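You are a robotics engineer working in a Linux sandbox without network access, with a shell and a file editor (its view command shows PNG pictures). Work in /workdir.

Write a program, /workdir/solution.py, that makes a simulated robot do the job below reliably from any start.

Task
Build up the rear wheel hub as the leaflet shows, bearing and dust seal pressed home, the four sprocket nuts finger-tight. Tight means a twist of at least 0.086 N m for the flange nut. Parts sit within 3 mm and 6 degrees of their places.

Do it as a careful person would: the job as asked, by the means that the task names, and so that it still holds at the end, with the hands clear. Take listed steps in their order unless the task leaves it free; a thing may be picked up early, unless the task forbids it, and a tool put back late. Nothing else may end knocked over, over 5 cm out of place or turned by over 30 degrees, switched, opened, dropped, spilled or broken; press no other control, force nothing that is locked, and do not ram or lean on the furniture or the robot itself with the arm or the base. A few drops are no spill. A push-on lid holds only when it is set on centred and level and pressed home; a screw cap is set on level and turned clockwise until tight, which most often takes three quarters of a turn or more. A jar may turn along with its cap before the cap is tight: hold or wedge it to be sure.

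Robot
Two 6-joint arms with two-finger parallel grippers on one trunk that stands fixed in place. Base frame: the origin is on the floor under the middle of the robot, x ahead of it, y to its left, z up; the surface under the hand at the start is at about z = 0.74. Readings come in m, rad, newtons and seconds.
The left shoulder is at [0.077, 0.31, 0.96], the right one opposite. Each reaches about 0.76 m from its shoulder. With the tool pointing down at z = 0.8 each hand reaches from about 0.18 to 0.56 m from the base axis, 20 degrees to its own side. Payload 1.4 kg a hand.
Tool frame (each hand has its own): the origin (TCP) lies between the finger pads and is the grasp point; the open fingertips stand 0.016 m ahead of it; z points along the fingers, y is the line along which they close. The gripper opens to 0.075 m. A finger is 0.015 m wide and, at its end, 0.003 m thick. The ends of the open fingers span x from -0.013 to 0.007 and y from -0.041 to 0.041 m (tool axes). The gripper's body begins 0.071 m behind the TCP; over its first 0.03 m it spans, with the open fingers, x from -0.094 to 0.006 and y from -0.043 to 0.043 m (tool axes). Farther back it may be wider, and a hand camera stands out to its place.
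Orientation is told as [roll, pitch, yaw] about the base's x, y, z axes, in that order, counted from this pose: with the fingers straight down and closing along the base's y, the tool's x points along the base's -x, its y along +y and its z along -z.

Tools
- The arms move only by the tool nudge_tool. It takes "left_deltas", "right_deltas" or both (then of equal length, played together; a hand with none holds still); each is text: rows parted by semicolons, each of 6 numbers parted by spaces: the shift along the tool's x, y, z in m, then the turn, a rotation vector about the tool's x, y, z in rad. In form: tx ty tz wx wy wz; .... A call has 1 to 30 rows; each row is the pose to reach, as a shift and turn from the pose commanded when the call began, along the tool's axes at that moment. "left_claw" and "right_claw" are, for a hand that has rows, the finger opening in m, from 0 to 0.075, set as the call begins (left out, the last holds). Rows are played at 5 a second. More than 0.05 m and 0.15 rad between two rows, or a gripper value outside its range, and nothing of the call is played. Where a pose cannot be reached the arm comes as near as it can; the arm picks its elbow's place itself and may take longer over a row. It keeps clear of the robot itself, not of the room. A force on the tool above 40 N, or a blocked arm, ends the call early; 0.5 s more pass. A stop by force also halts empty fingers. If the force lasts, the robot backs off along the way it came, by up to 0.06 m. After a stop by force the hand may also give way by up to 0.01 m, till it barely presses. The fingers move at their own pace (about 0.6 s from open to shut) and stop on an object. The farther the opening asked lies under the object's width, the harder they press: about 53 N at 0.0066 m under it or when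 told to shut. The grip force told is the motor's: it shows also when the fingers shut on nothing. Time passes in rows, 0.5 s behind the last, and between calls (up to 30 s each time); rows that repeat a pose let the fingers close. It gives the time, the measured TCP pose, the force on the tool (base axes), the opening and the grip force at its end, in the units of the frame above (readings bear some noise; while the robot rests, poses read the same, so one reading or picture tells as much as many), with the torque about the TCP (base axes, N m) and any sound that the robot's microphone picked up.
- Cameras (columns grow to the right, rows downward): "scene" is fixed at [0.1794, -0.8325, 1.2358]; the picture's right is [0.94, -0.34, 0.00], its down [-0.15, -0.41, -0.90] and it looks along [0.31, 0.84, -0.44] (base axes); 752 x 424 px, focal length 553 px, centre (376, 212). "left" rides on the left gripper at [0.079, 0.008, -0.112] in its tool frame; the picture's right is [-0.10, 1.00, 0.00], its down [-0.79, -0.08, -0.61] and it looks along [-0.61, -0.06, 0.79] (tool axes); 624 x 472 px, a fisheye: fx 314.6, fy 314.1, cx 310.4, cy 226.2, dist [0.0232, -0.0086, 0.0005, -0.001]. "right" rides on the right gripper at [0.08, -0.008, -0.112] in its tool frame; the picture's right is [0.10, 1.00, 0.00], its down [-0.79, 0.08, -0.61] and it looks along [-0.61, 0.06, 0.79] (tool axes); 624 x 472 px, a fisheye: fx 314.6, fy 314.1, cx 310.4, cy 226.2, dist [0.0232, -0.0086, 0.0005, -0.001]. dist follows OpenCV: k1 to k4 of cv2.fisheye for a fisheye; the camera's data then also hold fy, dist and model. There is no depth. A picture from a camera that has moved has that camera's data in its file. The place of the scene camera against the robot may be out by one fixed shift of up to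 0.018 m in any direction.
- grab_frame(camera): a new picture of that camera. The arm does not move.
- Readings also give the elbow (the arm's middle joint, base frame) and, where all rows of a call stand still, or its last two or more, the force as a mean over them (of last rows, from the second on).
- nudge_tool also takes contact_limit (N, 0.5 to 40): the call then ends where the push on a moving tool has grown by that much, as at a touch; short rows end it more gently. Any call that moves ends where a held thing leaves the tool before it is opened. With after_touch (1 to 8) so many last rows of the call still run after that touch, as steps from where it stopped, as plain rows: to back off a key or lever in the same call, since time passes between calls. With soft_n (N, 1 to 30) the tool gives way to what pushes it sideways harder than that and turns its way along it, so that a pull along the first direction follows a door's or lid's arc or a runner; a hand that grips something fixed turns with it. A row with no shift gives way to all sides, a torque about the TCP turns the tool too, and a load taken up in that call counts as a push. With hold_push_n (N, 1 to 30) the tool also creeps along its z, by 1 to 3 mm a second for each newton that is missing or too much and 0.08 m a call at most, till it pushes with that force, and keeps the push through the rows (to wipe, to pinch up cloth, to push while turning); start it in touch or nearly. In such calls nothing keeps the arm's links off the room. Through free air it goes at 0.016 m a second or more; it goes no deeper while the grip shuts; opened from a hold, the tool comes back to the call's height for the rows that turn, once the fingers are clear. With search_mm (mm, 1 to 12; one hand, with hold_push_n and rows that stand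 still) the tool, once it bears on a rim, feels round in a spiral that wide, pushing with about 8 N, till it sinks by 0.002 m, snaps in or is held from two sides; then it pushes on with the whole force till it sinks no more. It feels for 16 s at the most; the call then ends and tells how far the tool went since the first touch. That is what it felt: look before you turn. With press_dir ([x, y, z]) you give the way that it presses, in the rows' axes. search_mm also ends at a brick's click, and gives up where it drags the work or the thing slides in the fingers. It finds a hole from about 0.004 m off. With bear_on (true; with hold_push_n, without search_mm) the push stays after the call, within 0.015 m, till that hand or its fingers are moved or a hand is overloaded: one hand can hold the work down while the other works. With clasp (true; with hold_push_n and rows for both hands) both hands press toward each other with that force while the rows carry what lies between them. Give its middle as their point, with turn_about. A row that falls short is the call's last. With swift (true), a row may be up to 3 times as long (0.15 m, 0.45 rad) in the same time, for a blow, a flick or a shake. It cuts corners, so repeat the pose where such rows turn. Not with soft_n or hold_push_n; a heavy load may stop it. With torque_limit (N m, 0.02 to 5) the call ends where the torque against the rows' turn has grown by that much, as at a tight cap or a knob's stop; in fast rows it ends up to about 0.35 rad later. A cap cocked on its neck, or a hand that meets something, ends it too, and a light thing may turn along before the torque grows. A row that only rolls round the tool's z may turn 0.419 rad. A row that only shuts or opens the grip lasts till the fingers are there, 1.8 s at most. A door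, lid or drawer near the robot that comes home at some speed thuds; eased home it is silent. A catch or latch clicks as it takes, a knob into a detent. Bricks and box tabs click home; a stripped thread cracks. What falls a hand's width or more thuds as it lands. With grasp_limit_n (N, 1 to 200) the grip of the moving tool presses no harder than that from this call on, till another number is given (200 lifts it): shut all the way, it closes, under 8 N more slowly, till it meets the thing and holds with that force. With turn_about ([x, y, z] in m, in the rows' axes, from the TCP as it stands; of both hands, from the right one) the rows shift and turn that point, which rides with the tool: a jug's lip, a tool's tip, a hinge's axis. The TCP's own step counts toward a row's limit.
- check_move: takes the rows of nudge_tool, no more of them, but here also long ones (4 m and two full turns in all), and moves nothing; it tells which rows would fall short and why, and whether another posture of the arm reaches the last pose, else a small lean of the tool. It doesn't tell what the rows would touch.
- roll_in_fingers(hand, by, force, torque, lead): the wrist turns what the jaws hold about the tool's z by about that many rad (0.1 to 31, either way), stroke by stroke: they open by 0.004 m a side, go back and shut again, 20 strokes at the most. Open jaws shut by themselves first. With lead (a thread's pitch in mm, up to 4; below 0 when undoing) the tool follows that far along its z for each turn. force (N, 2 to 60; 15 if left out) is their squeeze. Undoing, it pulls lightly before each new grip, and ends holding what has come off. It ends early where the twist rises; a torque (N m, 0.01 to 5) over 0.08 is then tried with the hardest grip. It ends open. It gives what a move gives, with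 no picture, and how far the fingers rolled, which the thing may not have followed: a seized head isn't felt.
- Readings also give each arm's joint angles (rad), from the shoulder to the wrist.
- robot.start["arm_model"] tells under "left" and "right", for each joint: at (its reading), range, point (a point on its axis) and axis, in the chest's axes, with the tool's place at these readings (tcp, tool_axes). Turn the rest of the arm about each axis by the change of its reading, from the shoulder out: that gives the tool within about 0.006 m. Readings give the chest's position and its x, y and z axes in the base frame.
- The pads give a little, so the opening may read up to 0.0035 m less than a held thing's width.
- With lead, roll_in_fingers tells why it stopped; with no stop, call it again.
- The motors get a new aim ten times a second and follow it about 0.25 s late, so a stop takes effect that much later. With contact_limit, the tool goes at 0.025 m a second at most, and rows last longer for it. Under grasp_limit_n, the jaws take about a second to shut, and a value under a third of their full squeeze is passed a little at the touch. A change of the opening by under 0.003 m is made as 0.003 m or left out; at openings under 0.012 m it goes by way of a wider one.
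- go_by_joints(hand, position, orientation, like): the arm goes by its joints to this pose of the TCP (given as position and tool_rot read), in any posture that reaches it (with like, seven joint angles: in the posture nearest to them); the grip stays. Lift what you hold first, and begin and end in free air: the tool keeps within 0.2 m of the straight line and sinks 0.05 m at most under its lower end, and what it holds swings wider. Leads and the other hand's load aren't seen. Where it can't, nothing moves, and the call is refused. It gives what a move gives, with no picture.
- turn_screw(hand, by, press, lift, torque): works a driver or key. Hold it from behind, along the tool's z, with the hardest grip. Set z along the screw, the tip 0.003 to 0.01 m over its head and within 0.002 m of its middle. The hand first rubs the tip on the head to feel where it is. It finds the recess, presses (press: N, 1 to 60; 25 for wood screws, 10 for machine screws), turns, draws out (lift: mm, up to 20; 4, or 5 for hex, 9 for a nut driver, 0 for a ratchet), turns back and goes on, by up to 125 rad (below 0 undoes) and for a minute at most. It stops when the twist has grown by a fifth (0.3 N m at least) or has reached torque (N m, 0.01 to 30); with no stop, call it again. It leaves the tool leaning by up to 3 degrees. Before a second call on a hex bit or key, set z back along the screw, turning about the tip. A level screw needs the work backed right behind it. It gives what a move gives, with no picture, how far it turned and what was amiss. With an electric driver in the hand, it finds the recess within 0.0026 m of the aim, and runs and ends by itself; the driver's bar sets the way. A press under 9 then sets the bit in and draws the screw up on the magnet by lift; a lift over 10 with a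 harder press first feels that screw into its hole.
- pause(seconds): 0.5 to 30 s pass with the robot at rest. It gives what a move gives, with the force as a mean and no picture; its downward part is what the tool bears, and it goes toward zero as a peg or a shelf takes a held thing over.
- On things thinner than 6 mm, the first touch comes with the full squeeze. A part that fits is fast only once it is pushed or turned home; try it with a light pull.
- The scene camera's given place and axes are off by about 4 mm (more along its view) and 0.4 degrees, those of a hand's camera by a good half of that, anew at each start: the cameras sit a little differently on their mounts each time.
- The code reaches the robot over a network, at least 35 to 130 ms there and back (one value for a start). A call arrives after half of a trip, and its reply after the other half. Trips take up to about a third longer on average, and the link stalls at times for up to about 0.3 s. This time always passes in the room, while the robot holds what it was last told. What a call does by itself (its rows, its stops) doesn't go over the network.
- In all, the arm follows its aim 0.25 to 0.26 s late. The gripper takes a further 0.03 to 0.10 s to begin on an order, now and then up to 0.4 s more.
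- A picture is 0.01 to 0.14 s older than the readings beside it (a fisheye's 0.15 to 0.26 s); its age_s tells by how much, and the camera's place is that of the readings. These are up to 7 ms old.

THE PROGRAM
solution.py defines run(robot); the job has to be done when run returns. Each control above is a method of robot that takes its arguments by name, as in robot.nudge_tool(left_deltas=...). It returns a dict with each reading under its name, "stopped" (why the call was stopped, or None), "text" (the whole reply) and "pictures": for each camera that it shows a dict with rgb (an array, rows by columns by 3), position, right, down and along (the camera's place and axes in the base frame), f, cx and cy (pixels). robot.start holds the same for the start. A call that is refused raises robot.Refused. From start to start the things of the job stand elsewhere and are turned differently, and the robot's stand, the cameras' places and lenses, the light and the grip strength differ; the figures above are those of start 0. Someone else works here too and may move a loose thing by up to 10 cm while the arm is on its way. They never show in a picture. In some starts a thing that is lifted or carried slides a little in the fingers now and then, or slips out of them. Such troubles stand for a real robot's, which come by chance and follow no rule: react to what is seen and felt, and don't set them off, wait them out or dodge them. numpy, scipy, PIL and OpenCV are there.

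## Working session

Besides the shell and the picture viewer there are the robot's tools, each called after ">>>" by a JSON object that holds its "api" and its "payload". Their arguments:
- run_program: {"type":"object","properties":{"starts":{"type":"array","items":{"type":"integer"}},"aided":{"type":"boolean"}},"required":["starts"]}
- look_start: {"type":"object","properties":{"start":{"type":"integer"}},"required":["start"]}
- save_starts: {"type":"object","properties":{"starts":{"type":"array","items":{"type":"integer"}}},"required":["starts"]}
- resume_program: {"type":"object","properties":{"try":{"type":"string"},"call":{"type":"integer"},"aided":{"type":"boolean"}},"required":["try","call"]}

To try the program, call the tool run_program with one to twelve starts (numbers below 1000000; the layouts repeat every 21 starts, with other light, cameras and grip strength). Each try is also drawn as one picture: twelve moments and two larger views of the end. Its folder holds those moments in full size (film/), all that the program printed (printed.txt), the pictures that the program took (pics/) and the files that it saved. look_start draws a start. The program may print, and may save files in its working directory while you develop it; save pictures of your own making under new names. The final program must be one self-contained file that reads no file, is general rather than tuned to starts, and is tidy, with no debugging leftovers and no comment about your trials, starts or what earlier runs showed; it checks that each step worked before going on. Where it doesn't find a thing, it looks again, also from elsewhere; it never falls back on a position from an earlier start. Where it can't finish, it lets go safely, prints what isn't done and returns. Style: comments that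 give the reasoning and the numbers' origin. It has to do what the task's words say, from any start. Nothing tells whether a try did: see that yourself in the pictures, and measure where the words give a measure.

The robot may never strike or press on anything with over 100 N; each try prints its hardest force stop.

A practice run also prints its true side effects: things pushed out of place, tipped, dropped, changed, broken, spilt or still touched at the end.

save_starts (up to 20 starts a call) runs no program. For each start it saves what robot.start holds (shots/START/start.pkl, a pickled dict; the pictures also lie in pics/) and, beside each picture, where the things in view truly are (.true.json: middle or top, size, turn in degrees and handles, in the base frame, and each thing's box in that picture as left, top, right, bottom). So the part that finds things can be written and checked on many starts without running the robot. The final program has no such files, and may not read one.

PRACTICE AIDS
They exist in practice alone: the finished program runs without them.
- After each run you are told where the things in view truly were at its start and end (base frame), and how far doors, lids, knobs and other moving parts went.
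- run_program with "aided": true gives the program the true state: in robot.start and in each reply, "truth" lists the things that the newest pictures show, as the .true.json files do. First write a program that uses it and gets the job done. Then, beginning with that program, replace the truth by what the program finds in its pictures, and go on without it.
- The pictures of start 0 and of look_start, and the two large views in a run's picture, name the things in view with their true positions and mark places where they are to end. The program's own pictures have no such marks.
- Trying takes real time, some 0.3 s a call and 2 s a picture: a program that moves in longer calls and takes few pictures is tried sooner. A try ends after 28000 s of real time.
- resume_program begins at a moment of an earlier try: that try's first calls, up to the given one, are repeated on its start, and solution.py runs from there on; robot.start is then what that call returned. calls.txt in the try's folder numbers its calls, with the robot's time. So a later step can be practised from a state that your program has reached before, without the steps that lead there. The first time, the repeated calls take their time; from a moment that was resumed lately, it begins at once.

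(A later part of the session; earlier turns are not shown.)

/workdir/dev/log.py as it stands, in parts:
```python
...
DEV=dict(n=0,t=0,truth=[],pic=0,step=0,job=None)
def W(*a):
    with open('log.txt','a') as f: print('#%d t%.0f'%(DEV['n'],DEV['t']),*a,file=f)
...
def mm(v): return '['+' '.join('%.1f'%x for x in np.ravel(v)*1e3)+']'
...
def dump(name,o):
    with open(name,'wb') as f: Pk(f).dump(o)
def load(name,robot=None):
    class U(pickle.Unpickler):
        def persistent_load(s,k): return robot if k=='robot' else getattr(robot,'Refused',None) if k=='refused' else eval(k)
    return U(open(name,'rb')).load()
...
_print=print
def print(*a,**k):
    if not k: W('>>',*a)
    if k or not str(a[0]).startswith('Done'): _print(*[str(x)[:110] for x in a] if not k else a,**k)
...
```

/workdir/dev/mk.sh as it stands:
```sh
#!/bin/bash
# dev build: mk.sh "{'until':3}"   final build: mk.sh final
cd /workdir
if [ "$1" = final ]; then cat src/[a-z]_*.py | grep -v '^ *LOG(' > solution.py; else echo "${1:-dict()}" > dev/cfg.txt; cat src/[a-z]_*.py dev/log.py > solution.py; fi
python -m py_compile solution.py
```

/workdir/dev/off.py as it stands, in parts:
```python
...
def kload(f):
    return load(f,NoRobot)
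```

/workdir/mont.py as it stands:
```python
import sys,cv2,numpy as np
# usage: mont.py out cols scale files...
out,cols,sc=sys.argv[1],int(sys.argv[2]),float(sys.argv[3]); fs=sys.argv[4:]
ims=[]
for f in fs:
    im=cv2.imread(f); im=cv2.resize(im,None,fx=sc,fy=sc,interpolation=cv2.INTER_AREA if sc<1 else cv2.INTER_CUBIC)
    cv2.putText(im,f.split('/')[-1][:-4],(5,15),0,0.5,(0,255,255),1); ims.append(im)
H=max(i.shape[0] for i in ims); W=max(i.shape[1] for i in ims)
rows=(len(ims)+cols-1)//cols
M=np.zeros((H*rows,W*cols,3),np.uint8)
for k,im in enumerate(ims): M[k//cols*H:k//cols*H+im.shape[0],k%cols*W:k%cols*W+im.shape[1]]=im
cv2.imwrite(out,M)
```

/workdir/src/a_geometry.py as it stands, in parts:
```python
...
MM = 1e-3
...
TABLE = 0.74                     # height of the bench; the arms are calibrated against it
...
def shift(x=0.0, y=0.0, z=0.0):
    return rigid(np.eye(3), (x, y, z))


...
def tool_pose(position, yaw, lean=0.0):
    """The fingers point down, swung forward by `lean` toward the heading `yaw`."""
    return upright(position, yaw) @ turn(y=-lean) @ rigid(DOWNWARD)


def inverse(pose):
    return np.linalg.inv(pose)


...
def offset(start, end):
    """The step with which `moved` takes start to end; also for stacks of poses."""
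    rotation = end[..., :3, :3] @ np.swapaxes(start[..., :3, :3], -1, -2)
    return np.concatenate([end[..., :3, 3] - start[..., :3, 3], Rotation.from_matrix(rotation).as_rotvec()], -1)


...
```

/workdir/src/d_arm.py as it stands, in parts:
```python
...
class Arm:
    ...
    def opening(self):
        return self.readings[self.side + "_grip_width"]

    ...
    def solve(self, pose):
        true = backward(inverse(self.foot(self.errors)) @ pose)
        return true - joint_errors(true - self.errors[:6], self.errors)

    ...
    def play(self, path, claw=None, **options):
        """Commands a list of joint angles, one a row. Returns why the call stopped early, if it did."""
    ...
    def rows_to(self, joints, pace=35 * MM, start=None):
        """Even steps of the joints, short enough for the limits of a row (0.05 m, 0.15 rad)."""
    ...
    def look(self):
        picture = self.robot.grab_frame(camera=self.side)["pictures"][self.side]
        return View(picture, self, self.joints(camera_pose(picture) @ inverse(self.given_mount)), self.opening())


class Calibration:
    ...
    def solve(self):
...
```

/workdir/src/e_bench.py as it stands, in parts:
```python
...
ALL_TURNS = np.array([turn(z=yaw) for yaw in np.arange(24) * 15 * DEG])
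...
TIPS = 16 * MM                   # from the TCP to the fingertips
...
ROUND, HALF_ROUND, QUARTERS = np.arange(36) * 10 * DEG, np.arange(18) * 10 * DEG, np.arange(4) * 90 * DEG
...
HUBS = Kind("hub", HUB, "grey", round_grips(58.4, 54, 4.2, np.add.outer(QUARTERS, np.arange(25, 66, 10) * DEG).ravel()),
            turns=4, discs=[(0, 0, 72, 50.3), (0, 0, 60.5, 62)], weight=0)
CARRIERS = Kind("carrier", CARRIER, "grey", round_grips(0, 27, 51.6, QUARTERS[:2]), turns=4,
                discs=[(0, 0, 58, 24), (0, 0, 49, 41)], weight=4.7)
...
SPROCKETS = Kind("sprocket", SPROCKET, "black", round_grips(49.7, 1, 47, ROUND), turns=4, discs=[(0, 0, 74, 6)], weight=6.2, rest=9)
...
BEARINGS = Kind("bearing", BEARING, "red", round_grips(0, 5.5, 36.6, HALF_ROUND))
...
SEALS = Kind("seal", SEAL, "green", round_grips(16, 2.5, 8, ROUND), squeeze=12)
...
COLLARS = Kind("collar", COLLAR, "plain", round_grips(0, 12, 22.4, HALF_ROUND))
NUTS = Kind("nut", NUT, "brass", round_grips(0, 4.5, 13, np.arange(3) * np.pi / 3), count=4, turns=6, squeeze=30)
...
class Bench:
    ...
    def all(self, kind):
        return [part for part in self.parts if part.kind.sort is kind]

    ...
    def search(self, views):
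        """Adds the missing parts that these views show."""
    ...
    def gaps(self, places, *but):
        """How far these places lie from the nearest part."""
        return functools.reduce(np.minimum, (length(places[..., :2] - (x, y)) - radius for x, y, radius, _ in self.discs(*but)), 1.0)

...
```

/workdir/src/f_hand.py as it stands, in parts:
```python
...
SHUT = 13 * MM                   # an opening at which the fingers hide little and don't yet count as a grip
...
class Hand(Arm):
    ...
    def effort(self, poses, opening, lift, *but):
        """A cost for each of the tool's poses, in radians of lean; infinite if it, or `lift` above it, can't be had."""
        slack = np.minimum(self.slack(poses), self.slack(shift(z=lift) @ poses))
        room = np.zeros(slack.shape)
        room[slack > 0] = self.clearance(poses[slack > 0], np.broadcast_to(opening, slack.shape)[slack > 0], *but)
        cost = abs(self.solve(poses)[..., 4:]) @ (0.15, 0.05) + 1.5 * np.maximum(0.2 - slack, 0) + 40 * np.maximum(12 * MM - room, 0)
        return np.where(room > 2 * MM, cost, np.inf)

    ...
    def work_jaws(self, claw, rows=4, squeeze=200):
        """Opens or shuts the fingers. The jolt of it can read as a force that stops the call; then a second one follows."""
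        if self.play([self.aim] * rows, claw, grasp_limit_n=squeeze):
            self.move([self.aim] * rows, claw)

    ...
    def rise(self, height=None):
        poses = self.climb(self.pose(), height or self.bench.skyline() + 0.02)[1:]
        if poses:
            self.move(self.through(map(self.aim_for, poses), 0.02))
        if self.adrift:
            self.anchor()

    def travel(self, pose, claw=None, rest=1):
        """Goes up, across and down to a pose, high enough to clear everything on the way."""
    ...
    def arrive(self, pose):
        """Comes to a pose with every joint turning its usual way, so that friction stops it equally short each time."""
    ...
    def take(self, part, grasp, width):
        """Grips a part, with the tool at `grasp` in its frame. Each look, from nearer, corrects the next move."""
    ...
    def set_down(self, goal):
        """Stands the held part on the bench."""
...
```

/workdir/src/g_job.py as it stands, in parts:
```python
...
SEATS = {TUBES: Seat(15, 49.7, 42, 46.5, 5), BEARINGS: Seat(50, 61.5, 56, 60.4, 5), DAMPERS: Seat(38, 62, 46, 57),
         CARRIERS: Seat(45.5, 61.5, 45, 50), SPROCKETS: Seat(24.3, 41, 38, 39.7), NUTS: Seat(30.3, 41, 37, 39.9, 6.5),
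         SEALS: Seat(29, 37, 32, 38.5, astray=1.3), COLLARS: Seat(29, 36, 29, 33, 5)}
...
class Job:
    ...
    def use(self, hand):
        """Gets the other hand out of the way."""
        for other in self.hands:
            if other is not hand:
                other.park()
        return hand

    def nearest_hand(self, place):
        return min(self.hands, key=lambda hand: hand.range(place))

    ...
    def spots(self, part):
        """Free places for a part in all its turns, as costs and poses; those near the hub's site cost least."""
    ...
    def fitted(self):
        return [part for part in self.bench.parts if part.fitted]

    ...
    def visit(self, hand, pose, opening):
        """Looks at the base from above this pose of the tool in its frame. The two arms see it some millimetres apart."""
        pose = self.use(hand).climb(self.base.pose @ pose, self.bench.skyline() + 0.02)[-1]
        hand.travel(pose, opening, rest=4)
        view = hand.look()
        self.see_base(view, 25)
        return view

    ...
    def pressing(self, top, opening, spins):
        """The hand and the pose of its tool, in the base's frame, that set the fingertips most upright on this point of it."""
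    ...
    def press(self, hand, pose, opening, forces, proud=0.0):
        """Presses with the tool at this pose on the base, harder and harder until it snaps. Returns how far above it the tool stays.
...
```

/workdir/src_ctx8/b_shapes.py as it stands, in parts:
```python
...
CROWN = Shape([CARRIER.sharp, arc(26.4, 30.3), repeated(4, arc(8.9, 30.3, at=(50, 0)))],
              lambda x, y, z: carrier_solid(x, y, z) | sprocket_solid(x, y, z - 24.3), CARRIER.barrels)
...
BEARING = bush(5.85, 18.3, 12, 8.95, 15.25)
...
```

```bash
cd /workdir && python - <<'EOF'
import glob,re,numpy as np
for f in sorted(glob.glob('/workdir/runs/0[34]*_start*/log.txt')):
    step=0
    for l in open(f):
        if 'CHECKPOINT' in l and l.split()[-1].isdigit(): step=int(l.split()[-1])
        m=re.search(r'(base|sight hub) m (\S+) (?:moved )?\[(\S+) (\S+)',l)
        if m and step>=1 and (np.hypot(float(m[3]),float(m[4]))>18): print(f.split('/')[-2],'step',step,l.strip()[:110])
EOF
sed -n '88,135p;203,216p' runs/045_start48/log.txt | grep -v -E "patch|find" | cut -c1-150
```

```text
040_start13 step 3 #475 t755   base m 0.43 [2.4 19.6 -4.9 2.0 0.1 8.9]
040_start13 step 4 #615 t956   base m 0.20 [22.1 -12.1 3.8 -2.9 -5.0 -1.3]
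040_start13 step 4 #631 t982   base m 0.29 [-69.0 67.7 0.3 18.6 9.4 38.8]
040_start13 step 4 #633 t988   base m 0.29 [-67.6 69.2 2.1 16.1 15.3 0.7]
040_start13 step 4 #635 t994   base m 0.31 [-71.7 68.6 0.4 19.9 11.1 39.4]
040_start13 step 4 #637 t1000   base m 0.30 [-72.4 68.5 0.9 20.3 11.9 39.0]
040_start13 step 4 #639 t1006   base m 0.30 [-71.8 68.9 0.3 20.2 11.1 39.4]
041_start37 step 3 #268 t533   base m 0.42 [20.0 -11.7 -21.5 -1.2 -3.9 -1.0]
041_start37 step 3 #281 t558   base m 0.30 [-20.8 -3.4 14.6 0.0 9.2 1.3]
041_start37 step 4 #352 t668   base m 0.53 [-4.5 18.0 -2.1 1.7 -0.7 -13.1]
045_start42 step 2 #97 t219   base m 0.33 [38.4 -18.7 -0.3 -1.2 -0.5 0.5]
045_start42 step 2 #102 t233   base m 0.50 [44.6 -26.6 -5.3 -4.0 0.7 -13.9]
#248 t403 miss [-0.3 0.7 -0.4 -0.1 0.3 0.4]
#250 t406 grip w32.2 m 0.70 off [0.6 0.8 2.1 0.5 0.6 -4.4]
#251 t409   said: stopped in row 5 (left hand): the held thing left the tool; the commanded pose is now the measured one
#251 t409 >> Setback: the damper slipped out of the fingers
#255 t415 identify damper [435.0 190.0] -> 3 [-33. -34.  -8. 187. -38. -49.] [0.32, 0.3, 0.46, 0.92, 0.37, 0.33] TRUE ('[-20.0 1.0 0.0]', 90, 'h35')
#255 t415 flip damper left lean 0.00 cost 0.88 [430.6 192.1] -> [472.8 52.6]
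#262 t426 miss [-0.9 -0.1 -1.0 0.2 0.2 -0.0]
#264 t430 grip w21.0 m 0.87 off [-0.2 0.9 1.1 0.1 0.3 -0.1]
#276 t453 identify damper [447.5 65.0] -> 0 [208. 173. -85. -80. -14.  19.] [0.86, 0.87, 0.31, 0.31, 0.44, 0.53] TRUE ('[-14.5 0.0 0.0]', 0, 'h22')
#276 t453 fetch damper right lean 0.28 cost 0.41 [448.9 65.6] -> [462.1 -110.8]
#283 t471 sight damper m 0.76 moved [1.3 3.6 -0.9 0.0 0.0 0.1] z -0.9
#287 t476 miss [-1.5 1.0 2.2 -0.0 -0.3 -0.0]
#289 t478 miss [-0.7 0.3 1.2 0.0 0.1 -0.1]
#291 t480 grip w31.4 m 0.38 off [0.1 -0.1 2.3 0.1 1.6 1.3]
#295 t488   held m 0.53 slid [-0.0 0.1 0.1 -0.1 -0.3 2.6]
#295 t488 gauge [-0.8 0.6 76.4 -0.1 -0.4 2.5] m 0.53 0.73 w31.4 TRUE-est [-2.0 1.5 1.5] h24
#297 t490   held m 0.49 slid [0.1 0.1 0.2 -0.1 -0.1 0.7]
#297 t490 gauge [-1.8 -0.7 67.1 -0.2 0.2 0.7] m 0.49 0.75 w31.4 TRUE-est [-2.3 2.1 1.8] h23
#299 t493   held m 0.54 slid [0.0 0.0 0.1 0.0 -0.2 0.5]
#299 t493 gauge [-0.1 -0.8 66.8 -0.2 -0.3 0.6] m 0.54 0.72 w31.4 TRUE-est [-2.5 2.1 1.1] h23
#301 t495   held m 0.52 slid [-0.0 0.1 0.0 -0.2 -0.1 -0.4]
#301 t495 gauge [0.6 -0.5 66.6 -0.4 -0.0 -0.5] m 0.52 0.73 w31.4 TRUE-est [-1.9 2.4 1.3] h23
#303 t497   held m 0.53 slid [-0.1 0.1 0.0 0.3 0.0 0.1]
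#303 t497 gauge [-0.6 -0.6 68.9 0.2 -0.3 -0.0] m 0.53 0.74 w31.4 TRUE-est [-2.0 2.2 1.0] h23
#306 t501 gauge [0.7 -2.1 52.6 -0.2 -2.2 0.2] m 0.55 0.73 w31.4 TRUE-est [-3.1 2.5 0.3] h25
#316 t518 press 3 False [1.7 0.2 1.2 0.1 -0.4 -0.1]
#317 t519 press 6 False [2.5 -0.3 0.9 0.2 -0.5 -0.2]
#319 t520 tips 0.9836
#321 t523 >> Done: damper 2
#321 t523 CHECKPOINT 6
#322 t524 ferry damper left lean 0.91 cost 2.14 [687.7 103.1] -> [440.0 40.0]
#331 t540 miss [-0.3 0.9 0.8 0.2 -0.1 -0.0]
#333 t543 grip w29.7 m 0.70 off [1.2 -3.2 0.6 -0.2 0.4 -0.8]
#342 t558 fetch damper right lean 0.00 cost 0.11 [443.2 38.0] -> [460.0 -165.5]
#353 t579 miss [-1.3 0.8 -0.3 -0.0 0.4 0.3]
#355 t581 miss [-0.8 -0.4 -2.1 -0.3 0.5 0.1]
#357 t584 grip w31.6 m 0.33 off [2.5 0.3 -0.3 0.3 -1.0 1.0]
#361 t591   held m 0.28 slid [0.2 -0.1 0.0 0.5 -0.3 -0.0]
#361 t591 gauge [-0.1 0.4 75.7 0.7 0.6 -0.2] m 0.28 0.75 w31.6 TRUE-est [-2.8 1.6 2.2] h23
#363 t593   held m 0.29 slid [0.2 -0.2 0.0 -0.8 -0.0 0.6]
#363 t593 gauge [0.1 -0.2 67.4 -0.6 -0.8 0.6] m 0.29 0.75 w31.6 TRUE-est [-2.6 1.4 1.6] h24
#366 t597   held m 0.33 slid [0.1 0.2 0.1 -0.0 0.9 -0.9]
#366 t597 gauge [-0.0 0.7 59.5 -0.9 -0.5 -0.4] m 0.33 0.73 w31.6 TRUE-est [-3.1 2.0 1.6] h24
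#368 t600   held m 0.31 slid [0.0 -0.1 0.0 0.4 0.2 0.5]
#498 t785 grip w33.3 m 0.61 off [1.3 -0.9 2.4 -0.4 -0.1 -2.8]
#502 t791 gauge [2.3 -1.0 74.2 -0.0 -0.1 -0.6] m 0.60 0.71 w33.3 TRUE-est [-1.3 1.5 1.9] h22
#504 t794   held m 0.50 slid [0.0 0.1 0.1 0.2 -0.3 0.1]
#504 t794 gauge [0.7 0.9 66.4 0.3 0.4 0.3] m 0.50 0.69 w33.3 TRUE-est [-1.0 0.5 1.4] h22
#506 t796   held m 0.54 slid [0.0 -0.0 0.0 -0.0 0.1 -0.3]
#506 t796 gauge [-0.1 0.3 69.0 -0.0 -0.2 -0.3] m 0.54 0.70 w33.3 TRUE-est [-1.0 0.9 2.0] h22
#507 t798   said: stopped in row 9 (right hand): the force on the tool passed its limit at 40 N (the readings are from after the stop); the commanded 
#507 t798 >> Setback: stopped in row 9 (right hand): the force on the tool passed its limit at 40 N (the readings are from after the stop); the comman
#513 t807   held m 0.60 slid [0.9 1.3 0.4 3.8 3.4 -3.2]
#522 t818 identify damper [462.5 -480.0] -> 0 [143.  47. -26. -17.  -4. -18.] [0.74, 0.55, 0.41, 0.43, 0.47, 0.43] TRUE ('[-19.5 4.0 0.0]', 0, 'h22')
#522 t818 fetch damper right lean 0.00 cost 0.07 [460.8 -479.2] -> [405.8 -160.6]
```

```bash
cd /workdir && sed -n '136,202p' runs/045_start48/log.txt | grep -v -E "patch|find|held" | cut -c1-130; sed -n '452,470p' runs/045_start48/log.txt | cut -c1-130; python mont.py v/m.png 4 0.8 runs/045_start48/d/{0291_grip,0297_gauge,0357_grip,0363_gauge,0366_gauge,0498_grip,0506_gauge,0513_held}.jpg
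```

```text
#368 t600 gauge [2.0 -0.4 67.4 -0.1 0.8 0.1] m 0.31 0.73 w31.6 TRUE-est [-3.2 1.5 2.6] h22
#370 t602 gauge [0.0 -0.3 67.9 0.2 0.4 0.2] m 0.32 0.73 w31.6 TRUE-est [-3.1 1.0 2.2] h23
#373 t606 gauge [1.5 0.5 57.8 0.3 0.4 0.3] m 0.33 0.70 w31.6 TRUE-est [-3.6 1.7 1.3] h25
#375 t609 gauge [3.4 0.5 68.1 0.1 1.1 -0.1] m 0.34 0.74 w31.6 TRUE-est [-3.8 1.1 1.8] h24
#377 t611 gauge [0.7 -0.7 66.6 -0.6 -0.4 -0.6] m 0.31 0.73 w31.6 TRUE-est [-4.1 2.0 1.4] h25
#379 t613 gauge [-1.3 0.5 66.7 -0.4 0.4 0.7] m 0.34 0.73 w31.6 TRUE-est [-3.8 1.7 1.3] h24
#381 t616 gauge [-0.2 -0.3 66.1 -0.2 0.1 -0.1] m 0.33 0.73 w31.6 TRUE-est [-4.0 2.1 2.0] h24
#384 t620 gauge [0.4 1.3 59.4 -0.5 -0.1 0.6] m 0.34 0.73 w31.6 TRUE-est [-3.5 1.5 1.7] h24
#386 t622 gauge [1.0 -0.6 67.0 -0.1 1.1 -0.8] m 0.34 0.74 w31.6 TRUE-est [-3.5 1.9 2.0] h24
#388 t624 gauge [1.2 0.6 67.5 0.1 0.4 0.1] m 0.37 0.73 w31.6 TRUE-est [-3.5 1.1 2.5] h23
#390 t627 gauge [0.7 0.1 67.5 0.2 0.3 -0.3] m 0.38 0.73 w31.6 TRUE-est [-3.9 1.1 1.5] h24
#392 t629 gauge [-0.9 0.0 66.5 -0.0 0.2 0.2] m 0.36 0.75 w31.6 TRUE-est [-3.8 0.9 1.5] h24
#395 t633 gauge [-0.6 1.0 60.4 -0.1 0.1 0.7] m 0.37 0.75 w31.6 TRUE-est [-3.8 1.5 1.7] h24
#397 t635 gauge [1.3 -0.9 67.5 -0.3 -0.2 -0.3] m 0.35 0.73 w31.6 TRUE-est [-3.6 1.4 1.4] h24
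#399 t638 gauge [-0.5 -0.3 66.9 -0.8 0.7 -0.0] m 0.32 0.74 w31.4 TRUE-est [-4.0 1.7 -0.9] h29
#402 t641 gauge [0.4 1.8 60.1 -0.8 0.8 -0.8] m 0.31 0.73 w31.4 TRUE-est [-4.1 1.1 -1.0] h29
#404 t644 gauge [2.0 -0.0 67.3 -0.6 0.3 -0.8] m 0.39 0.71 w31.4 TRUE-est [-5.1 1.3 -1.2] h29
#406 t646 gauge [0.9 -0.0 67.7 -0.7 -0.6 -0.7] m 0.31 0.71 w31.4 TRUE-est [-5.5 2.5 -0.7] h28
#408 t649 gauge [0.4 1.0 67.2 0.0 0.3 0.5] m 0.36 0.71 w31.4 TRUE-est [-4.7 1.3 0.8] h26
#410 t651 gauge [-0.1 0.6 68.5 -0.4 -0.3 0.4] m 0.33 0.72 w31.4 TRUE-est [-5.3 1.2 0.6] h27
#413 t655 gauge [0.1 0.8 60.7 -1.4 -0.4 0.7] m 0.33 0.72 w31.4 TRUE-est [-4.6 2.4 0.4] h27
#413 t655 >> Setback: the damper doesn't go in
#427 t674 identify damper [457.5 -445.0] -> 0 [145. 111. -44. -60. -15. -34.] [0.76, 0.76, 0.37, 0.32, 0.44, 0.39] TRUE ('[-15.5 6
#427 t674 fetch damper right lean 0.00 cost 0.04 [458.3 -442.8] -> [459.9 -165.2]
#433 t686 sight damper m 0.69 moved [1.7 1.5 -1.2 0.0 0.0 -0.4] z -1.2
#437 t690 miss [-1.0 0.7 -1.1 -0.2 0.0 0.0]
#439 t693 grip w33.6 m 0.62 off [1.6 -0.9 2.2 0.0 -0.8 -2.1]
#443 t700 gauge [1.1 0.4 69.7 -0.5 0.8 0.4] m 0.53 0.75 w33.6 TRUE-est [-1.6 -0.0 1.3] h23
#445 t702 gauge [0.2 0.3 67.2 -0.1 0.4 0.0] m 0.53 0.74 w33.6 TRUE-est [-0.9 -0.8 1.8] h23
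#448 t706 gauge [0.1 0.8 51.6 -0.2 0.8 -0.3] m 0.53 0.73 w33.6 TRUE-est [-1.4 0.1 1.5] h23
#458 t723 press 3 False [0.7 -1.2 0.6 -0.3 0.0 -0.4]
#459 t724 press 6 False [1.7 -2.3 0.5 -0.5 0.1 -0.6]
#461 t725 tips 1.01
#463 t728 >> Done: damper 3
#463 t728 CHECKPOINT 7
#464 t729 ferry damper left lean 0.28 cost 1.20 [583.8 262.7] -> [440.0 40.0]
#473 t744 miss [0.2 -1.0 1.5 -0.2 -0.2 -0.1]
#475 t747 grip w31.4 m 0.73 off [0.3 -0.7 3.1 0.6 0.9 -3.7]
#484 t762 fetch damper right lean 0.00 cost 0.15 [439.9 39.2] -> [406.6 -163.0]
#496 t782 miss [-0.0 -0.3 0.4 -0.0 0.3 0.2]
#1065 t2127 press 16 False [0.8 -0.3 -1.4 0.2 -0.4 -0.1]
#1066 t2129   said: heard: snap, pop
#1066 t2129 press 22 False [0.8 -0.4 -2.7 0.2 -0.4 -0.1]
#1067 t2130 press 28 False [0.4 -0.8 -3.4 0.1 -0.4 -0.1]
#1068 t2131 press 34 False [-2.1 -2.3 -8.2 -0.2 0.0 -0.2]
#1069 t2132   said: stopped in row 3 (right hand): the force on the tool passed its limit at 41 N (the readings are from after the
#1069 t2132 press 38 False [-8.3 -5.7 1.7 -0.9 1.3 -0.2]
#1071 t2133 tips -1.222
#1077 t2140 height seal 1.7 tilt 1.0 m 0.55 TRUE-est [-0.0 0.4 -0.7] h8
#1082 t2149 press 4 False [0.1 0.8 1.0 0.1 0.0 0.1]
#1083 t2150 press 10 False [0.2 0.5 0.6 0.1 0.0 0.1]
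#1084 t2151 press 16 False [-0.1 0.6 0.1 0.1 0.0 0.1]
#1085 t2153 press 22 False [-0.1 0.7 -0.2 -0.1 0.1 -0.0]
#1086 t2154 press 28 False [-0.3 0.9 -0.8 -0.2 0.1 -0.0]
#1087 t2155 press 34 False [-3.0 -0.4 -5.7 -0.6 0.9 -0.1]
#1088 t2156   said: stopped in row 3 (right hand): the force on the tool passed its limit at 41 N (the readings are from after the
#1088 t2156 press 38 False [-7.0 -3.4 4.7 -1.2 1.7 0.0]
#1090 t2157 tips 1.224
#1096 t2165 height seal 1.7 tilt 0.9 m 0.54 TRUE-est [-0.2 0.6 -0.7] h8
```

View /workdir/v/m.png

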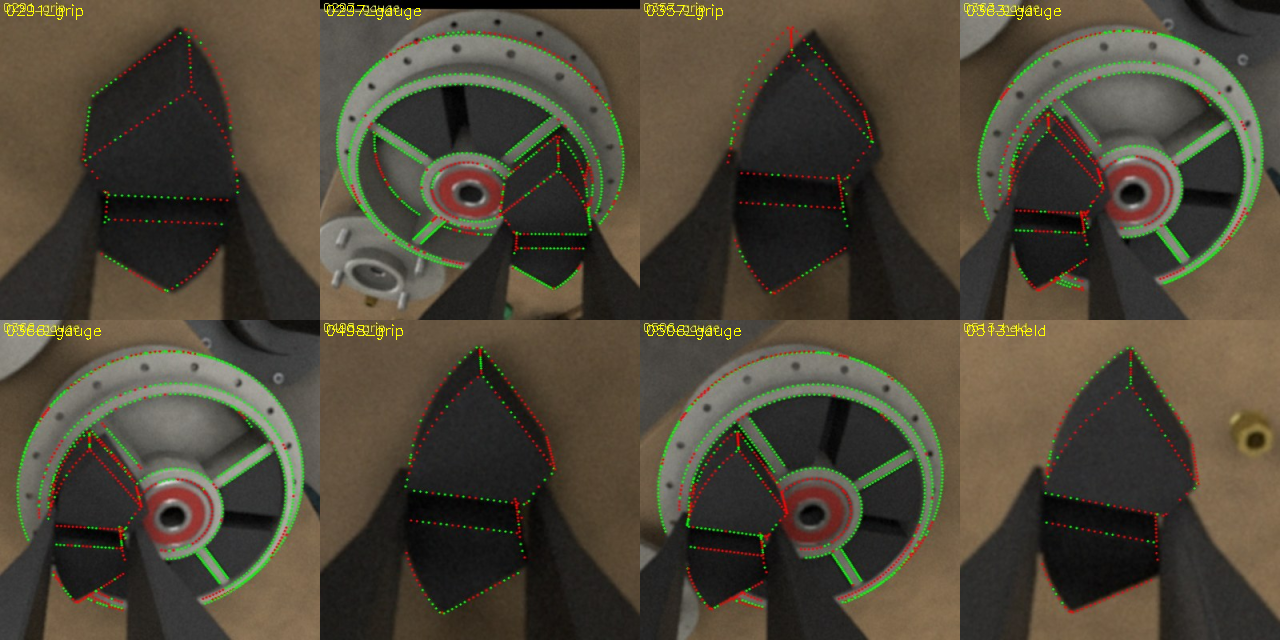

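```bash
cd /workdir && for f in runs/0[34]*_start*/log.txt; do if grep -q "CHECKPOINT 14" $f || grep -q "height seal" $f; then echo "$(echo $f | cut -d/ -f2): $(awk '/fetch seal/{f=1} /Done: dust/{f=0} f' $f | grep -E "press|heard|tips|stopped" | sed -E 's/^#[0-9]+ t[0-9]+ +//; s/press ([0-9]+) (False|True) \[(\S+) (\S+) (\S+) .*/\1(\5)/; s/said: heard: /*/; s/said: stopped.*/STOP/; s/tips/T/' | tr '\n' ' ')"; fi; done | cut -c1-260
```

```text
035_start15: 4(1.2) 10(0.4) 16(-1.2) *snap, pop 22(-2.5) T 0.5393 
035_start6: 4(1.9) 10(1.5) 16(0.8) 22(0.3) *snap 28(-1.0) T 0.6862 
035_start7: 4(2.8) 10(0.9) 16(-0.4) 22(-1.8) *snap, pop 28(-4.7) T 2.345 
035_start8: 4(1.6) 10(0.4) 16(-0.9) *snap 22(-2.9) T 1.084 
035_start9: 4(-0.7) 10(-1.0) *snap 16(-2.3) T -1.25 
038_start0: 4(-1.5) 10(-2.9) 16(-4.0) *snap 22(-5.7) T -1.056 
038_start1: 4(-0.6) 10(-2.0) *snap 16(-4.5) T -0.175 
038_start10: 4(0.9) 10(-0.9) *snap 16(-2.3) T 0.01312 
038_start13: 4(0.1) 10(-1.4) 16(-2.7) 22(-4.0) *snap 28(-6.7) T -0.6178 
038_start14: 4(0.7) *snap 10(-1.2) T 0.5084 4(-5.7) T -5.056 
038_start2: 4(-0.1) *snap 10(-2.2) T 0.08744 
040_start18: 4(-1.7) 10(-3.0) 16(-4.7) 22(-5.8) *snap 28(-12.4) T -1.593 
040_start2: 4(1.2) 10(-0.6) *snap 16(-2.3) T 1.051 
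040_start3: 4(-0.4) *snap 10(-2.3) T -0.7067 
040_start4: 4(4.7) 10(3.3) *snap 16(-3.9) T -2.46 
040_start5: 4(1.0) 10(-0.2) 16(-1.4) 22(-2.8) *snap 28(-4.9) T -0.1879 
040_start6: 4(-2.6) 10(-3.1) 16(-3.3) 22(-3.8) *snap 28(-5.4) T -3.519 
041_start26: 4(1.7) 10(0.5) 16(-0.8) *snap 22(-2.4) T 1.91 
041_start28: 4(1.3) 10(0.1) *snap 16(-1.8) T 0.7023 
041_start29: 4(-0.7) *snap 10(-2.8) T -0.7374 
041_start30: 4(1.1) *snap 10(-0.8) T 1.515 
041_start32: 4(-0.6) *snap 10(-2.9) T -0.6702 
041_start33: 4(1.5) 10(0.2) 16(-0.9) *snap, pop 22(-2.4) 28(-4.8) STOP 34(2.6) T 0.1996 4(2.8) 10(1.6) 16(0.6) 22(-0.5) 28(-2.6) STOP 34(5.1) T 2.444 
041_start34: 4(1.9) 10(0.6) 16(-0.3) 22(-2.1) *snap 28(-4.8) T 1.211 
041_start38: 4(1.6) 10(0.3) *snap 16(-1.6) T 1.389 
045_start42: 4(1.4) 10(0.3) 16(-1.3) 22(-2.5) *snap 28(-7.1) T 1.057 
045_start43: 4(-0.9) 10(-2.6) 16(-3.8) 22(-5.6) *snap 28(-8.8) T -0.7942 
045_start44: 4(0.0) 10(-1.5) 16(-2.8) *snap 22(-5.2) T 0.0983 
045_start46: 4(0.4) 10(-0.2) *snap 16(-1.9) T 0.3509 
045_start48: 4(-0.5) 10(-0.9) 16(-1.4) *snap, pop 22(-2.7) 28(-3.4) 34(-8.2) STOP 38(1.7) T -1.222 4(1.0) 10(0.6) 16(0.1) 22(-0.2) 28(-0.8) 34(-5.7) STOP 38(4.7) T 1.224 
045_start52: 4(1.3) 10(0.3) 16(-1.5) 22(-3.0) *snap, pop 28(-6.1) STOP 34(1.7) T 0.6481 4(1.5) 10(0.3) 16(-1.0) 22(-2.5) 28(-5.6) STOP 34(2.7) T 2.306 
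045_start56: 4(1.0) 10(0.0) 16(-0.6) *snap 22(-2.1) T 0.7257 
045_start57: 4(0.1) 10(-0.9) 16(-1.8) *snap 22(-3.8) T -0.007166 
045_start58: 4(-0.2) 10(-1.3) 16(-1.7) 22(-3.7) *pop 28(-7.7) 34(-9.4) STOP 38(2.7) T 0.05681 4(1.8) 10(1.4) 16(0.6) *snap 22(-0.6) T 0.474 
045_start60: 4(-2.5) 10(-4.0) 16(-5.5) *snap 22(-6.9) T 1.92 
045_start61: 4(-0.3) 10(-1.3) *snap 16(-3.3) T -0.3796 
045_start87: 4(-0.5) 10(-1.2) *snap 16(-3.1) T -0.6765 
```

```bash
cd /workdir && awk '/fetch seal/{f=1} /Done: dust/{f=0} f' runs/045_start58/log.txt | cut -c1-150; grep -c heard runs/045_start*/log.txt | tr '\n' ' '; grep -h "heard" runs/04[0-5]_start*/log.txt | sed -E 's/.*heard: //' | cut -c1-40 | sort | uniq -c;  for f in runs/04[15]_start*/log.txt; do echo "$(echo $f | cut -d/ -f2): $(awk '/fetch bearing/{f=1} /Done: bearing/{f=0} f' $f | grep -E "press|heard|tips|stopped" | sed -E 's/^#[0-9]+ t[0-9]+ +//; s/press ([0-9]+) (False|True) \[(\S+) (\S+) (\S+) .*/\1(\5)/; s/said: heard: /*/; s/said: stopped.*/STOP/; s/tips/T/' | tr '\n' ' ')"; done | cut -c1-200
```

```text
#906 t1990 fetch seal left lean 0.00 cost 0.38 [460.0 120.0] -> [372.8 -34.9]
#916 t2006 miss [-0.2 1.4 -1.2 0.2 0.1 0.2]
#918 t2008 grip w9.4 m 0.36 off [0.2 0.3 0.9 0.2 -0.0 0.3]
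#922 t2015   held m 0.68 slid [-2.2 -0.4 0.5 -1.3 0.4 -0.1]
#922 t2015 gauge [1.8 -5.0 56.0 0.4 -1.6 -0.4] m 0.68 0.67 w9.4 TRUE-est [-1.1 -0.5 -0.1] h8
#924 t2018 gauge [0.1 -0.4 44.8 0.4 -0.1 0.2] m 0.78 0.67 w9.4 TRUE-est [-1.0 -0.0 -0.8] h9
#927 t2021 gauge [-0.3 0.4 36.4 1.1 0.4 0.1] m 0.66 0.65 w9.4 TRUE-est [-0.9 -0.7 -0.4] h9
#932 t2027 height seal 3.6 tilt 2.0 m 0.54 TRUE-est [-0.2 -0.5 -1.6] h8
#937 t2036 press 4 False [-0.4 -1.1 -0.2 -1.1 -0.6 -0.2]
#938 t2037 press 10 False [-1.2 -0.6 -1.3 -1.6 -0.9 -0.4]
#939 t2039 press 16 False [-2.0 -0.5 -1.7 -2.2 -1.5 -0.7]
#940 t2040 press 22 False [-4.3 1.0 -3.7 -2.1 -1.4 -0.8]
#941 t2041   said: heard: pop
#941 t2041 press 28 False [-4.7 2.8 -7.7 -2.1 -1.4 -0.9]
#942 t2043 press 34 False [-5.3 3.6 -9.4 -2.0 -1.5 -1.3]
#943 t2044   said: stopped in row 2 (left hand): the force on the tool passed its limit at 44 N (the readings are from after the stop); the commanded 
#943 t2044 press 38 False [-1.3 6.0 2.7 -1.7 -3.4 -1.4]
#945 t2045 tips 0.05681
#951 t2052 height seal 2.5 tilt 0.9 m 0.58 TRUE-est [-0.9 -0.1 -0.5] h8
#955 t2060 press 4 False [0.1 -1.4 1.8 -0.2 0.2 -0.2]
#956 t2062 press 10 False [0.3 -0.8 1.4 -0.0 0.4 -0.2]
#957 t2063 press 16 False [-0.4 -0.6 0.6 0.1 0.5 -0.2]
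#958 t2064   said: heard: snap
#958 t2064 press 22 True [-1.5 -0.9 -0.6 0.4 0.6 -0.2]
#960 t2066 tips 0.474
#965 t2073 height seal 0.5 tilt 1.5 m 0.58 TRUE-est [-0.5 0.1 0.5] h8
runs/045_start42/log.txt:2 runs/045_start43/log.txt:4 runs/045_start44/log.txt:2 runs/045_start46/log.txt:2 runs/045_start48/log.txt:2 runs/045_start52/log.txt:4 runs/045_start56/log.txt:2 runs/045_start57/log.txt:2 runs/045_start58/log.txt:3 runs/045_start60/log.txt:2 runs/045_start61/log.txt:2 runs/045_start87/log.txt:3       3 pop
      1 pop | stopped in row 6 (right hand): the
     47 snap
      3 snap, pop
041_start24: 4(0.9) 10(0.1) 16(-0.8) *snap 22(-2.5) T 0.01563 
041_start26: 4(-0.9) 10(-2.0) 16(-3.0) 22(-4.0) *snap 28(-6.5) T -1.418 
041_start27: 
041_start28: 4(0.2) 10(-1.2) 16(-2.6) *snap 22(-5.0) T 0.04065 
041_start29: 4(-3.5) 10(-4.8) 16(-6.1) *snap 22(-8.0) T -3.927 
041_start30: 4(-0.6) 10(-1.8) 16(-3.3) 22(-4.9) *snap 28(-8.0) T -0.3448 
041_start32: 4(-1.4) 10(-2.8) 16(-3.7) 22(-4.8) *snap 28(-8.5) T -1.359 
041_start33: 4(0.1) 10(-1.1) 16(-2.1) *snap 22(-3.8) T -0.2613 
041_start34: 4(-0.3) 10(-1.5) 16(-2.9) 22(-4.1) *snap 28(-6.5) T -0.8346 
041_start36: 
041_start37: 4(-3.7) 10(-5.0) *snap 16(-12.9) T -11.63 
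041_start38: 4(0.7) 10(-0.6) 16(-1.7) 22(-2.6) *snap 28(-5.7) T 0.1349 
045_start42: 4(0.3) 10(-1.2) 16(-2.6) 22(-4.0) *snap 28(-7.0) T -0.05783 
045_start43: 4(0.5) 10(-1.2) *snap 16(-3.7) T 0.2448 
045_start44: 4(-0.3) 10(-1.9) 16(-3.4) *snap 22(-5.6) T -0.717 
045_start46: 4(0.5) 10(-0.4) *snap 16(-2.1) T 0.01526 
045_start48: 4(1.6) 10(1.0) *snap 16(-0.4) T 0.6157 
045_start52: 4(0.4) 10(-0.4) *snap 16(-2.0) T -0.1045 
045_start56: 4(0.3) 10(-0.4) 16(-1.2) *snap 22(-3.0) T -0.1564 
045_start57: 4(-0.6) 10(-1.7) 16(-2.8) 22(-3.5) *snap 28(-5.7) T -0.8379 
045_start58: 4(0.6) 10(-0.3) 16(-1.0) 22(-2.0) *snap 28(-3.8) T -0.05259 
045_start60: 4(-1.1) 10(-2.3) 16(-3.4) *snap 22(-6.2) T -0.4499 
045_start61: 4(-0.2) 10(-1.2) 16(-2.2) 22(-3.2) *snap 28(-6.4) T -0.3959 
045_start87: 4(-0.1) 10(-0.7) 16(-1.4) *snap 22(-3.4) T -0.6518 
```

```bash
cd /workdir && for f in runs/04[0-5]_start*/log.txt runs/03[3-9]_start*/log.txt; do n=$(grep -c heard $f); if grep -E "heard" $f | grep -qvE "heard: snap$|snap, pop" || [ $n -gt 2 ]; then echo "== $f"; grep -E "heard|>> Done" $f | grep -B1 -A0 heard | cut -c1-110; fi; done 2>/dev/null | head -90
```

```text
== runs/045_start43/log.txt
#109 t215 >> Done: distance tube
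#149 t275   said: heard: snap
--
#409 t676 >> Done: sprocket
#469 t834   said: heard: pop
#487 t925   said: heard: snap
--
#772 t1723 >> Done: nut 4
#815 t1790   said: heard: snap
== runs/045_start52/log.txt
#131 t257 >> Done: distance tube
#169 t317   said: heard: snap
--
#433 t718 >> Done: sprocket
#473 t794   said: heard: pop
#514 t983   said: heard: snap
--
#815 t1834 >> Done: nut 4
#857 t1908   said: heard: snap, pop
== runs/045_start58/log.txt
#116 t238 >> Done: distance tube
#187 t350   said: heard: snap
--
#885 t1948 >> Done: nut 4
#941 t2041   said: heard: pop
#958 t2064   said: heard: snap
== runs/045_start87/log.txt
#184 t342 >> Done: distance tube
#229 t401   said: heard: snap
--
#953 t1838 >> Done: nut 3
#1105 t2214   said: heard: pop | stopped in row 6 (right hand): the torque grew by the amount asked; the comma
#1115 t2224 >> Done: nut 4
#1184 t2330   said: heard: snap
```

```bash
cd /workdir && for x in 43:469 43:487 52:473 52:514 87:1105; do s=${x%:*}; n=${x#*:}; echo "== $x"; grep -B3 -A3 "^#$n .*heard" runs/045_start$s/log.txt | cut -c1-130; done; cd dev; python - <<'EOF'
from off import *
import json
fs=sorted(glob.glob('/workdir/runs/045_start87/k/*_height.pkl'))
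for f in fs[1:3]+fs[-3:]:
    S=kload(f)
    for t in S['truth']:
        if 'bearing' in t['name'] or 'seal' in t['name']: print(f[-16:],t)
EOF
```

```text
== 43:469
#465 t816 stroke 8 0.005336 [-0.4 -0.8 -0.3 -0.6 0.6 -0.5]
#467 t826 stroke 9 0.004919 [-0.7 0.0 -0.3 -0.7 0.3 -0.3]
#468 t826 height nut 4.6 tilt 1.3 m 0.83 TRUE-est [0.7 -0.2 -0.2] h12
#469 t834   said: heard: pop
#470 t838 stroke 10 0.004227 [-0.7 -0.1 0.5 -0.6 0.2 -0.5]
#472 t849 stroke 11 0.00381 [0.5 0.6 -0.4 -0.3 0.1 -0.3]
#474 t860 stroke 12 0.003394 [-0.5 0.2 -0.4 -0.7 0.5 -0.4]
== 43:487
#482 t895 height nut 2.6 tilt 0.9 m 0.84 TRUE-est [-1.2 0.2 -1.2] h12
#484 t909 stroke 16 0.002223 [0.4 -1.2 0.5 -0.6 0.3 -0.2]
#486 t919 stroke 17 0.001806 [1.5 -0.9 1.2 -0.5 0.2 -0.5]
#487 t925   said: heard: snap
#488 t930 stroke 18 0.00139 [-0.5 0.2 -1.2 -0.6 0.4 -0.3]
#489 t930 height nut 1.6 tilt 2.5 m 0.77 TRUE-est [0.1 -0.2 -1.0] h12
#490 t934   said: stopped in row 6 (right hand): the torque grew by the amount asked; the commanded pose is now the measured one
== 52:473
#461 t760 gauge [0.7 -0.4 38.4 -0.3 -0.2 1.2] m 0.58 0.61 w15.0 TRUE-est [0.4 0.5 1.0] h12
#466 t766 height nut 9.4 tilt 1.0 m 0.85 TRUE-est [0.5 1.4 -0.2] h12
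#471 t783 stroke 1 0.008956 [-1.0 -0.2 -1.1 -0.4 0.3 -0.3]
#473 t794   said: heard: pop
#473 t794 stroke 2 0.00854 [0.2 0.2 -0.7 -0.4 0.5 -0.4]
#475 t804 stroke 3 0.008123 [-0.2 -0.2 -0.0 -0.1 0.4 -0.1]
#476 t804   base m 0.67 [1.9 -3.5 0.8 -0.7 0.4 -1.2]
== 52:514
#511 t976 height nut 1.0 tilt 1.1 m 0.81 TRUE-est [0.6 1.3 -0.7] h12
#512 t981   said: stopped in row 8 (right hand): the torque grew by the amount asked; the commanded pose is now the measured one
#513 t982 lag 0.025 0.01977 0.09
#514 t983   said: heard: snap
#514 t983 lag 0.05 0.02357 0.13
#515 t984 lag 0.075 0.03355 0.22
#521 t991 height nut 0.7 tilt 1.0 m 0.80 TRUE-est [-0.5 0.7 -0.5] h12
== 87:1105
#1101 t2201 stroke 17 0.001797 [-0.0 0.1 0.4 -0.4 0.7 -0.2]
#1103 t2211 stroke 18 0.001381 [0.5 0.1 -0.3 -0.2 0.7 -0.5]
#1104 t2211 height nut 1.4 tilt 1.9 m 0.77 TRUE-est [-1.0 -0.2 -0.3] h12
#1105 t2214   said: heard: pop | stopped in row 6 (right hand): the torque grew by the amount asked; the commanded pose is now the
#1106 t2216 lag 0.025 0.01712 0.09
#1107 t2216 lag 0.05 0.02322 0.11
#1108 t2217 lag 0.075 0.03167 0.15
/0172_height.pkl {'name': 'wheel bearing', 'centre': [0.475, 0.077, 0.746], 'size': [0.037, 0.037, 0.012], 'yaw': -12.0, 'tilt': 0, 'foot_top_z': [0.74, 0.752]}
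/0172_height.pkl {'name': 'green dust seal', 'centre': [0.441, 0.205, 0.744], 'size': [0.039, 0.039, 0.008], 'yaw': 75.0, 'tilt': 0, 'foot_top_z': [0.74, 0.748]}
/0184_height.pkl {'name': 'wheel bearing', 'centre': [0.475, 0.077, 0.746], 'size': [0.037, 0.037, 0.012], 'yaw': -12.0, 'tilt': 0, 'foot_top_z': [0.74, 0.752]}
/0184_height.pkl {'name': 'green dust seal', 'centre': [0.441, 0.205, 0.744], 'size': [0.039, 0.039, 0.008], 'yaw': 75.0, 'tilt': 0, 'foot_top_z': [0.74, 0.748]}
/1177_height.pkl {'name': 'wheel bearing', 'centre': [0.452, -0.178, 0.796], 'size': [0.037, 0.037, 0.012], 'yaw': -37.0, 'tilt': 0, 'foot_top_z': [0.79, 0.802]}
/1177_height.pkl {'name': 'green dust seal', 'centre': [0.452, -0.177, 0.82], 'size': [0.039, 0.039, 0.008], 'yaw': -75.0, 'tilt': 0, 'foot_top_z': [0.816, 0.824]}
/1191_height.pkl {'name': 'wheel bearing', 'centre': [0.452, -0.178, 0.796], 'size': [0.037, 0.037, 0.012], 'yaw': -37.0, 'tilt': 0, 'foot_top_z': [0.79, 0.802]}
/1191_height.pkl {'name': 'green dust seal', 'centre': [0.452, -0.177, 0.819], 'size': [0.039, 0.039, 0.008], 'yaw': -75.0, 'tilt': 0, 'foot_top_z': [0.815, 0.823]}
/1246_height.pkl {'name': 'wheel bearing', 'centre': [0.452, -0.178, 0.796], 'size': [0.037, 0.037, 0.012], 'yaw': -37.0, 'tilt': 0, 'foot_top_z': [0.79, 0.802]}
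/1246_height.pkl {'name': 'green dust seal', 'centre': [0.452, -0.177, 0.819], 'size': [0.039, 0.039, 0.008], 'yaw': -75.0, 'tilt': 0, 'foot_top_z': [0.815, 0.823]}
```

```bash
cd /workdir
cat > dev/y6.py <<'EOF'
try:
    B=job.bench; car=job.base; hub=B.all(HUBS)[0]; bea=B.all(BEARINGS)[0]
    def tr(*names): return [(t['name'],t['foot_top_z'],t['yaw']) for t in DEV['truth'] if any(n in t['name'] for n in names)]
    hand=job.use(job.nearest_hand(car.pose[:2,3]))
    G=np.array([tool_pose((0,0,31.8*MM),y,0)@shift(z=-TIPS) for y in QUARTERS])
    g=G[hand.effort(car.pose@G,.065,.05,*job.fitted()).argmin()]
    job.visit(hand,g,SHUT)
    for p in list(B.parts):
        if p.fitted and p.kind in (NUTS,SPROCKETS,SEALS): B.parts.remove(p)
    CARRIERS.weight=11; CARRIERS.gripped=CROWN; car.fitted=False
    hand.take(car,g,.0516); print('taken',hand.opening())
    job.base=hub; job.site=hub.pose[:2,3]; job.rack=None; hand.rise(TABLE+.085)
    costs,goals=job.spots(car); costs=costs+10*(B.gaps(goals[:,:2,3])<.1)
    hand.set_down(goals[(costs+hand.effort(goals@inverse(hand.grip),.065,.02)).argmin()]); print('carrier off')
    top=shift(z=SEATS[BEARINGS].home*MM+BEARING.height); h,pose=job.pressing(top,.027,ALL_TURNS)
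    job.visit(h,pose,SHUT); print(tr('bearing','seal','hub')); h.snapped=False
    job.press(h,pose,.027,(4,10,16,22,28,31)); print('bearing snapped again:',h.snapped)
    job.visit(h,pose,SHUT); print(tr('bearing','seal','hub'))
    r=job.hands[0].readings; r.pop('pictures',None); dump('ck20.pkl',dict(job=job,n=DEV['n'],step=20)); W('CHECKPOINT',20)
    if B.all(COLLARS) and not B.all(SEALS):
        hub.fitted=False
        for p in B.parts: p.fitted=False
        car.fitted=True; job.base=car; car.level=TABLE
        h,pose=job.pressing(shift(z=30.3*MM),.02,ALL_TURNS); job.visit(h,pose,SHUT); print(tr('seal','carrier'))
        h.travel(shift(z=.02)@car.pose@pose,.008,rest=0); h.arrive(shift(z=.01)@car.pose@pose); h.arrive(car.pose@pose); h.work_jaws(.03,7); print('opening',h.opening(),h.readings[h.side+'_grip_force'])
        for z in (3,8,15,25,40):
            h.play(h.rows_to(h.solve(shift(z=z*MM)@car.pose@pose),.003)+[h.solve(shift(z=z*MM)@car.pose@pose)]*2); h.look(); print(z,mm(offset(car.pose@pose,h.pose())[:3]),h.opening(),tr('seal','carrier'))
except Exception: _print(traceback.format_exc()[-700:]); W(traceback.format_exc())
EOF
grep "CHECKPOINT 15" runs/045_start52/log.txt; bash dev/mk.sh "dict(exp='y6.py',resume='/workdir/runs/045_start52/ck15.pkl')"
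```

```text
#884 t1942 CHECKPOINT 15
```

>>> {"api": "resume_program", "payload": {"try": "045_start52", "call": 884, "aided": true}}

```text
start 52: the program crashed; ended at 1943 s after 0 calls; force stops 0; side effects: none; picture: runs/046_start52/film.png
truly, at the start (base frame, m): rear wheel hub middle [0.542, -0.06, 0.771], turned 41.0 degrees; black distance tube middle [0.428, 0.109, 0.757], turned 77.0 degrees; rubber damper middle [0.546, 0.214, 0.751], turned 106.0 degrees; rubber damper middle [0.36, 0.316, 0.751], turned -164.0 degrees; rubber damper middle [0.497, 0.113, 0.751], turned 130.0 degrees; rubber damper middle [0.653, 0.266, 0.751], turned -169.0 degrees; sprocket carrier middle [0.399, -0.262, 0.761], turned 166.0 degrees; chain sprocket middle [0.598, -0.271, 0.752], turned -70.0 degrees; silver axle collar middle [0.375, 0.135, 0.751], turned 44.0 degrees; wheel bearing middle [0.367, -0.127, 0.746], turned -58.0 degrees; green dust seal middle [0.517, 0.334, 0.744], turned -63.0 degrees; flange nut middle [0.447, -0.473, 0.746], turned 53.0 degrees; flange nut middle [0.494, -0.415, 0.746], turned 69.0 degrees; flange nut middle [0.364, 0.005, 0.746], turned -97.0 degrees; flange nut middle [0.569, -0.47, 0.746], turned -3.0 degrees
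truly, at the end (base frame, m): rear wheel hub middle [0.38, -0.09, 0.771], turned 39.0 degrees; sprocket carrier middle [0.379, -0.089, 0.805], turned -142.0 degrees; chain sprocket middle [0.379, -0.089, 0.813], turned 38.0 degrees; silver axle collar middle [0.375, 0.135, 0.751], turned 44.0 degrees; wheel bearing middle [0.38, -0.09, 0.796], turned -66.0 degrees; green dust seal middle [0.379, -0.089, 0.819], turned -1.0 degrees; flange nut middle [0.335, -0.084, 0.822], turned 153.0 degrees; flange nut middle [0.424, -0.095, 0.822], turned 169.0 degrees; flange nut middle [0.374, -0.134, 0.822], turned -134.0 degrees; flange nut middle [0.385, -0.045, 0.822], turned 117.0 degrees; rear hub leaflet middle [0.789, -0.075, 0.873], turned -90.0 degrees
Traceback (most recent call last):
  File "solution.py", line 2069, in run
    if cfg.get('resume'): S=load(cfg['resume'],R); job=S['job']; DEV.update(n=S['n'],step=S['step']); job.refusal=R.Refused; upgrade(job)
                                                                                                                             ~~~~~~~^^^^^
  File "solution.py", line 2044, in upgrade
    fresh=Job(job.hands[0].robot)
  File "solution.py", line 1316, in __init__
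    self.hands = [Hand(robot, side, readings, self.bench) for side in SHOULDERS]
                  ~~~~^^^^^^^^^^^^^^^^^^^^^^^^^^^^^^^^^^^
  File "solution.py", line 998, in __init__
    super().__init__(robot, side, readings)
    ~~~~~~~~~~~~~~~~^^^^^^^^^^^^^^^^^^^^^^^
  File "solution.py", line 518, in __init__
    self.given_mount = inverse(self.read_pose()) @ camera_pose(robot.start["pictures"][side])
                                                               ~~~~~~~~~~~~~~~~~~~~~~~^^^^^^
KeyError: 'right'
```

```bash
cd /workdir && python - <<'EOF'
p='dev/log.py'; s=open(p).read()
s=s.replace("    fresh=Job(job.hands[0].robot)\n","    class F: start=pickle.load(open('/workdir/shots/0/start.pkl','rb')); Refused=Exception\n    fresh=Job(F)\n")
open(p,'w').write(s)
EOF
bash dev/mk.sh "dict(exp='y6.py',resume='/workdir/runs/045_start52/ck15.pkl')"
```

```text
(no output)
```

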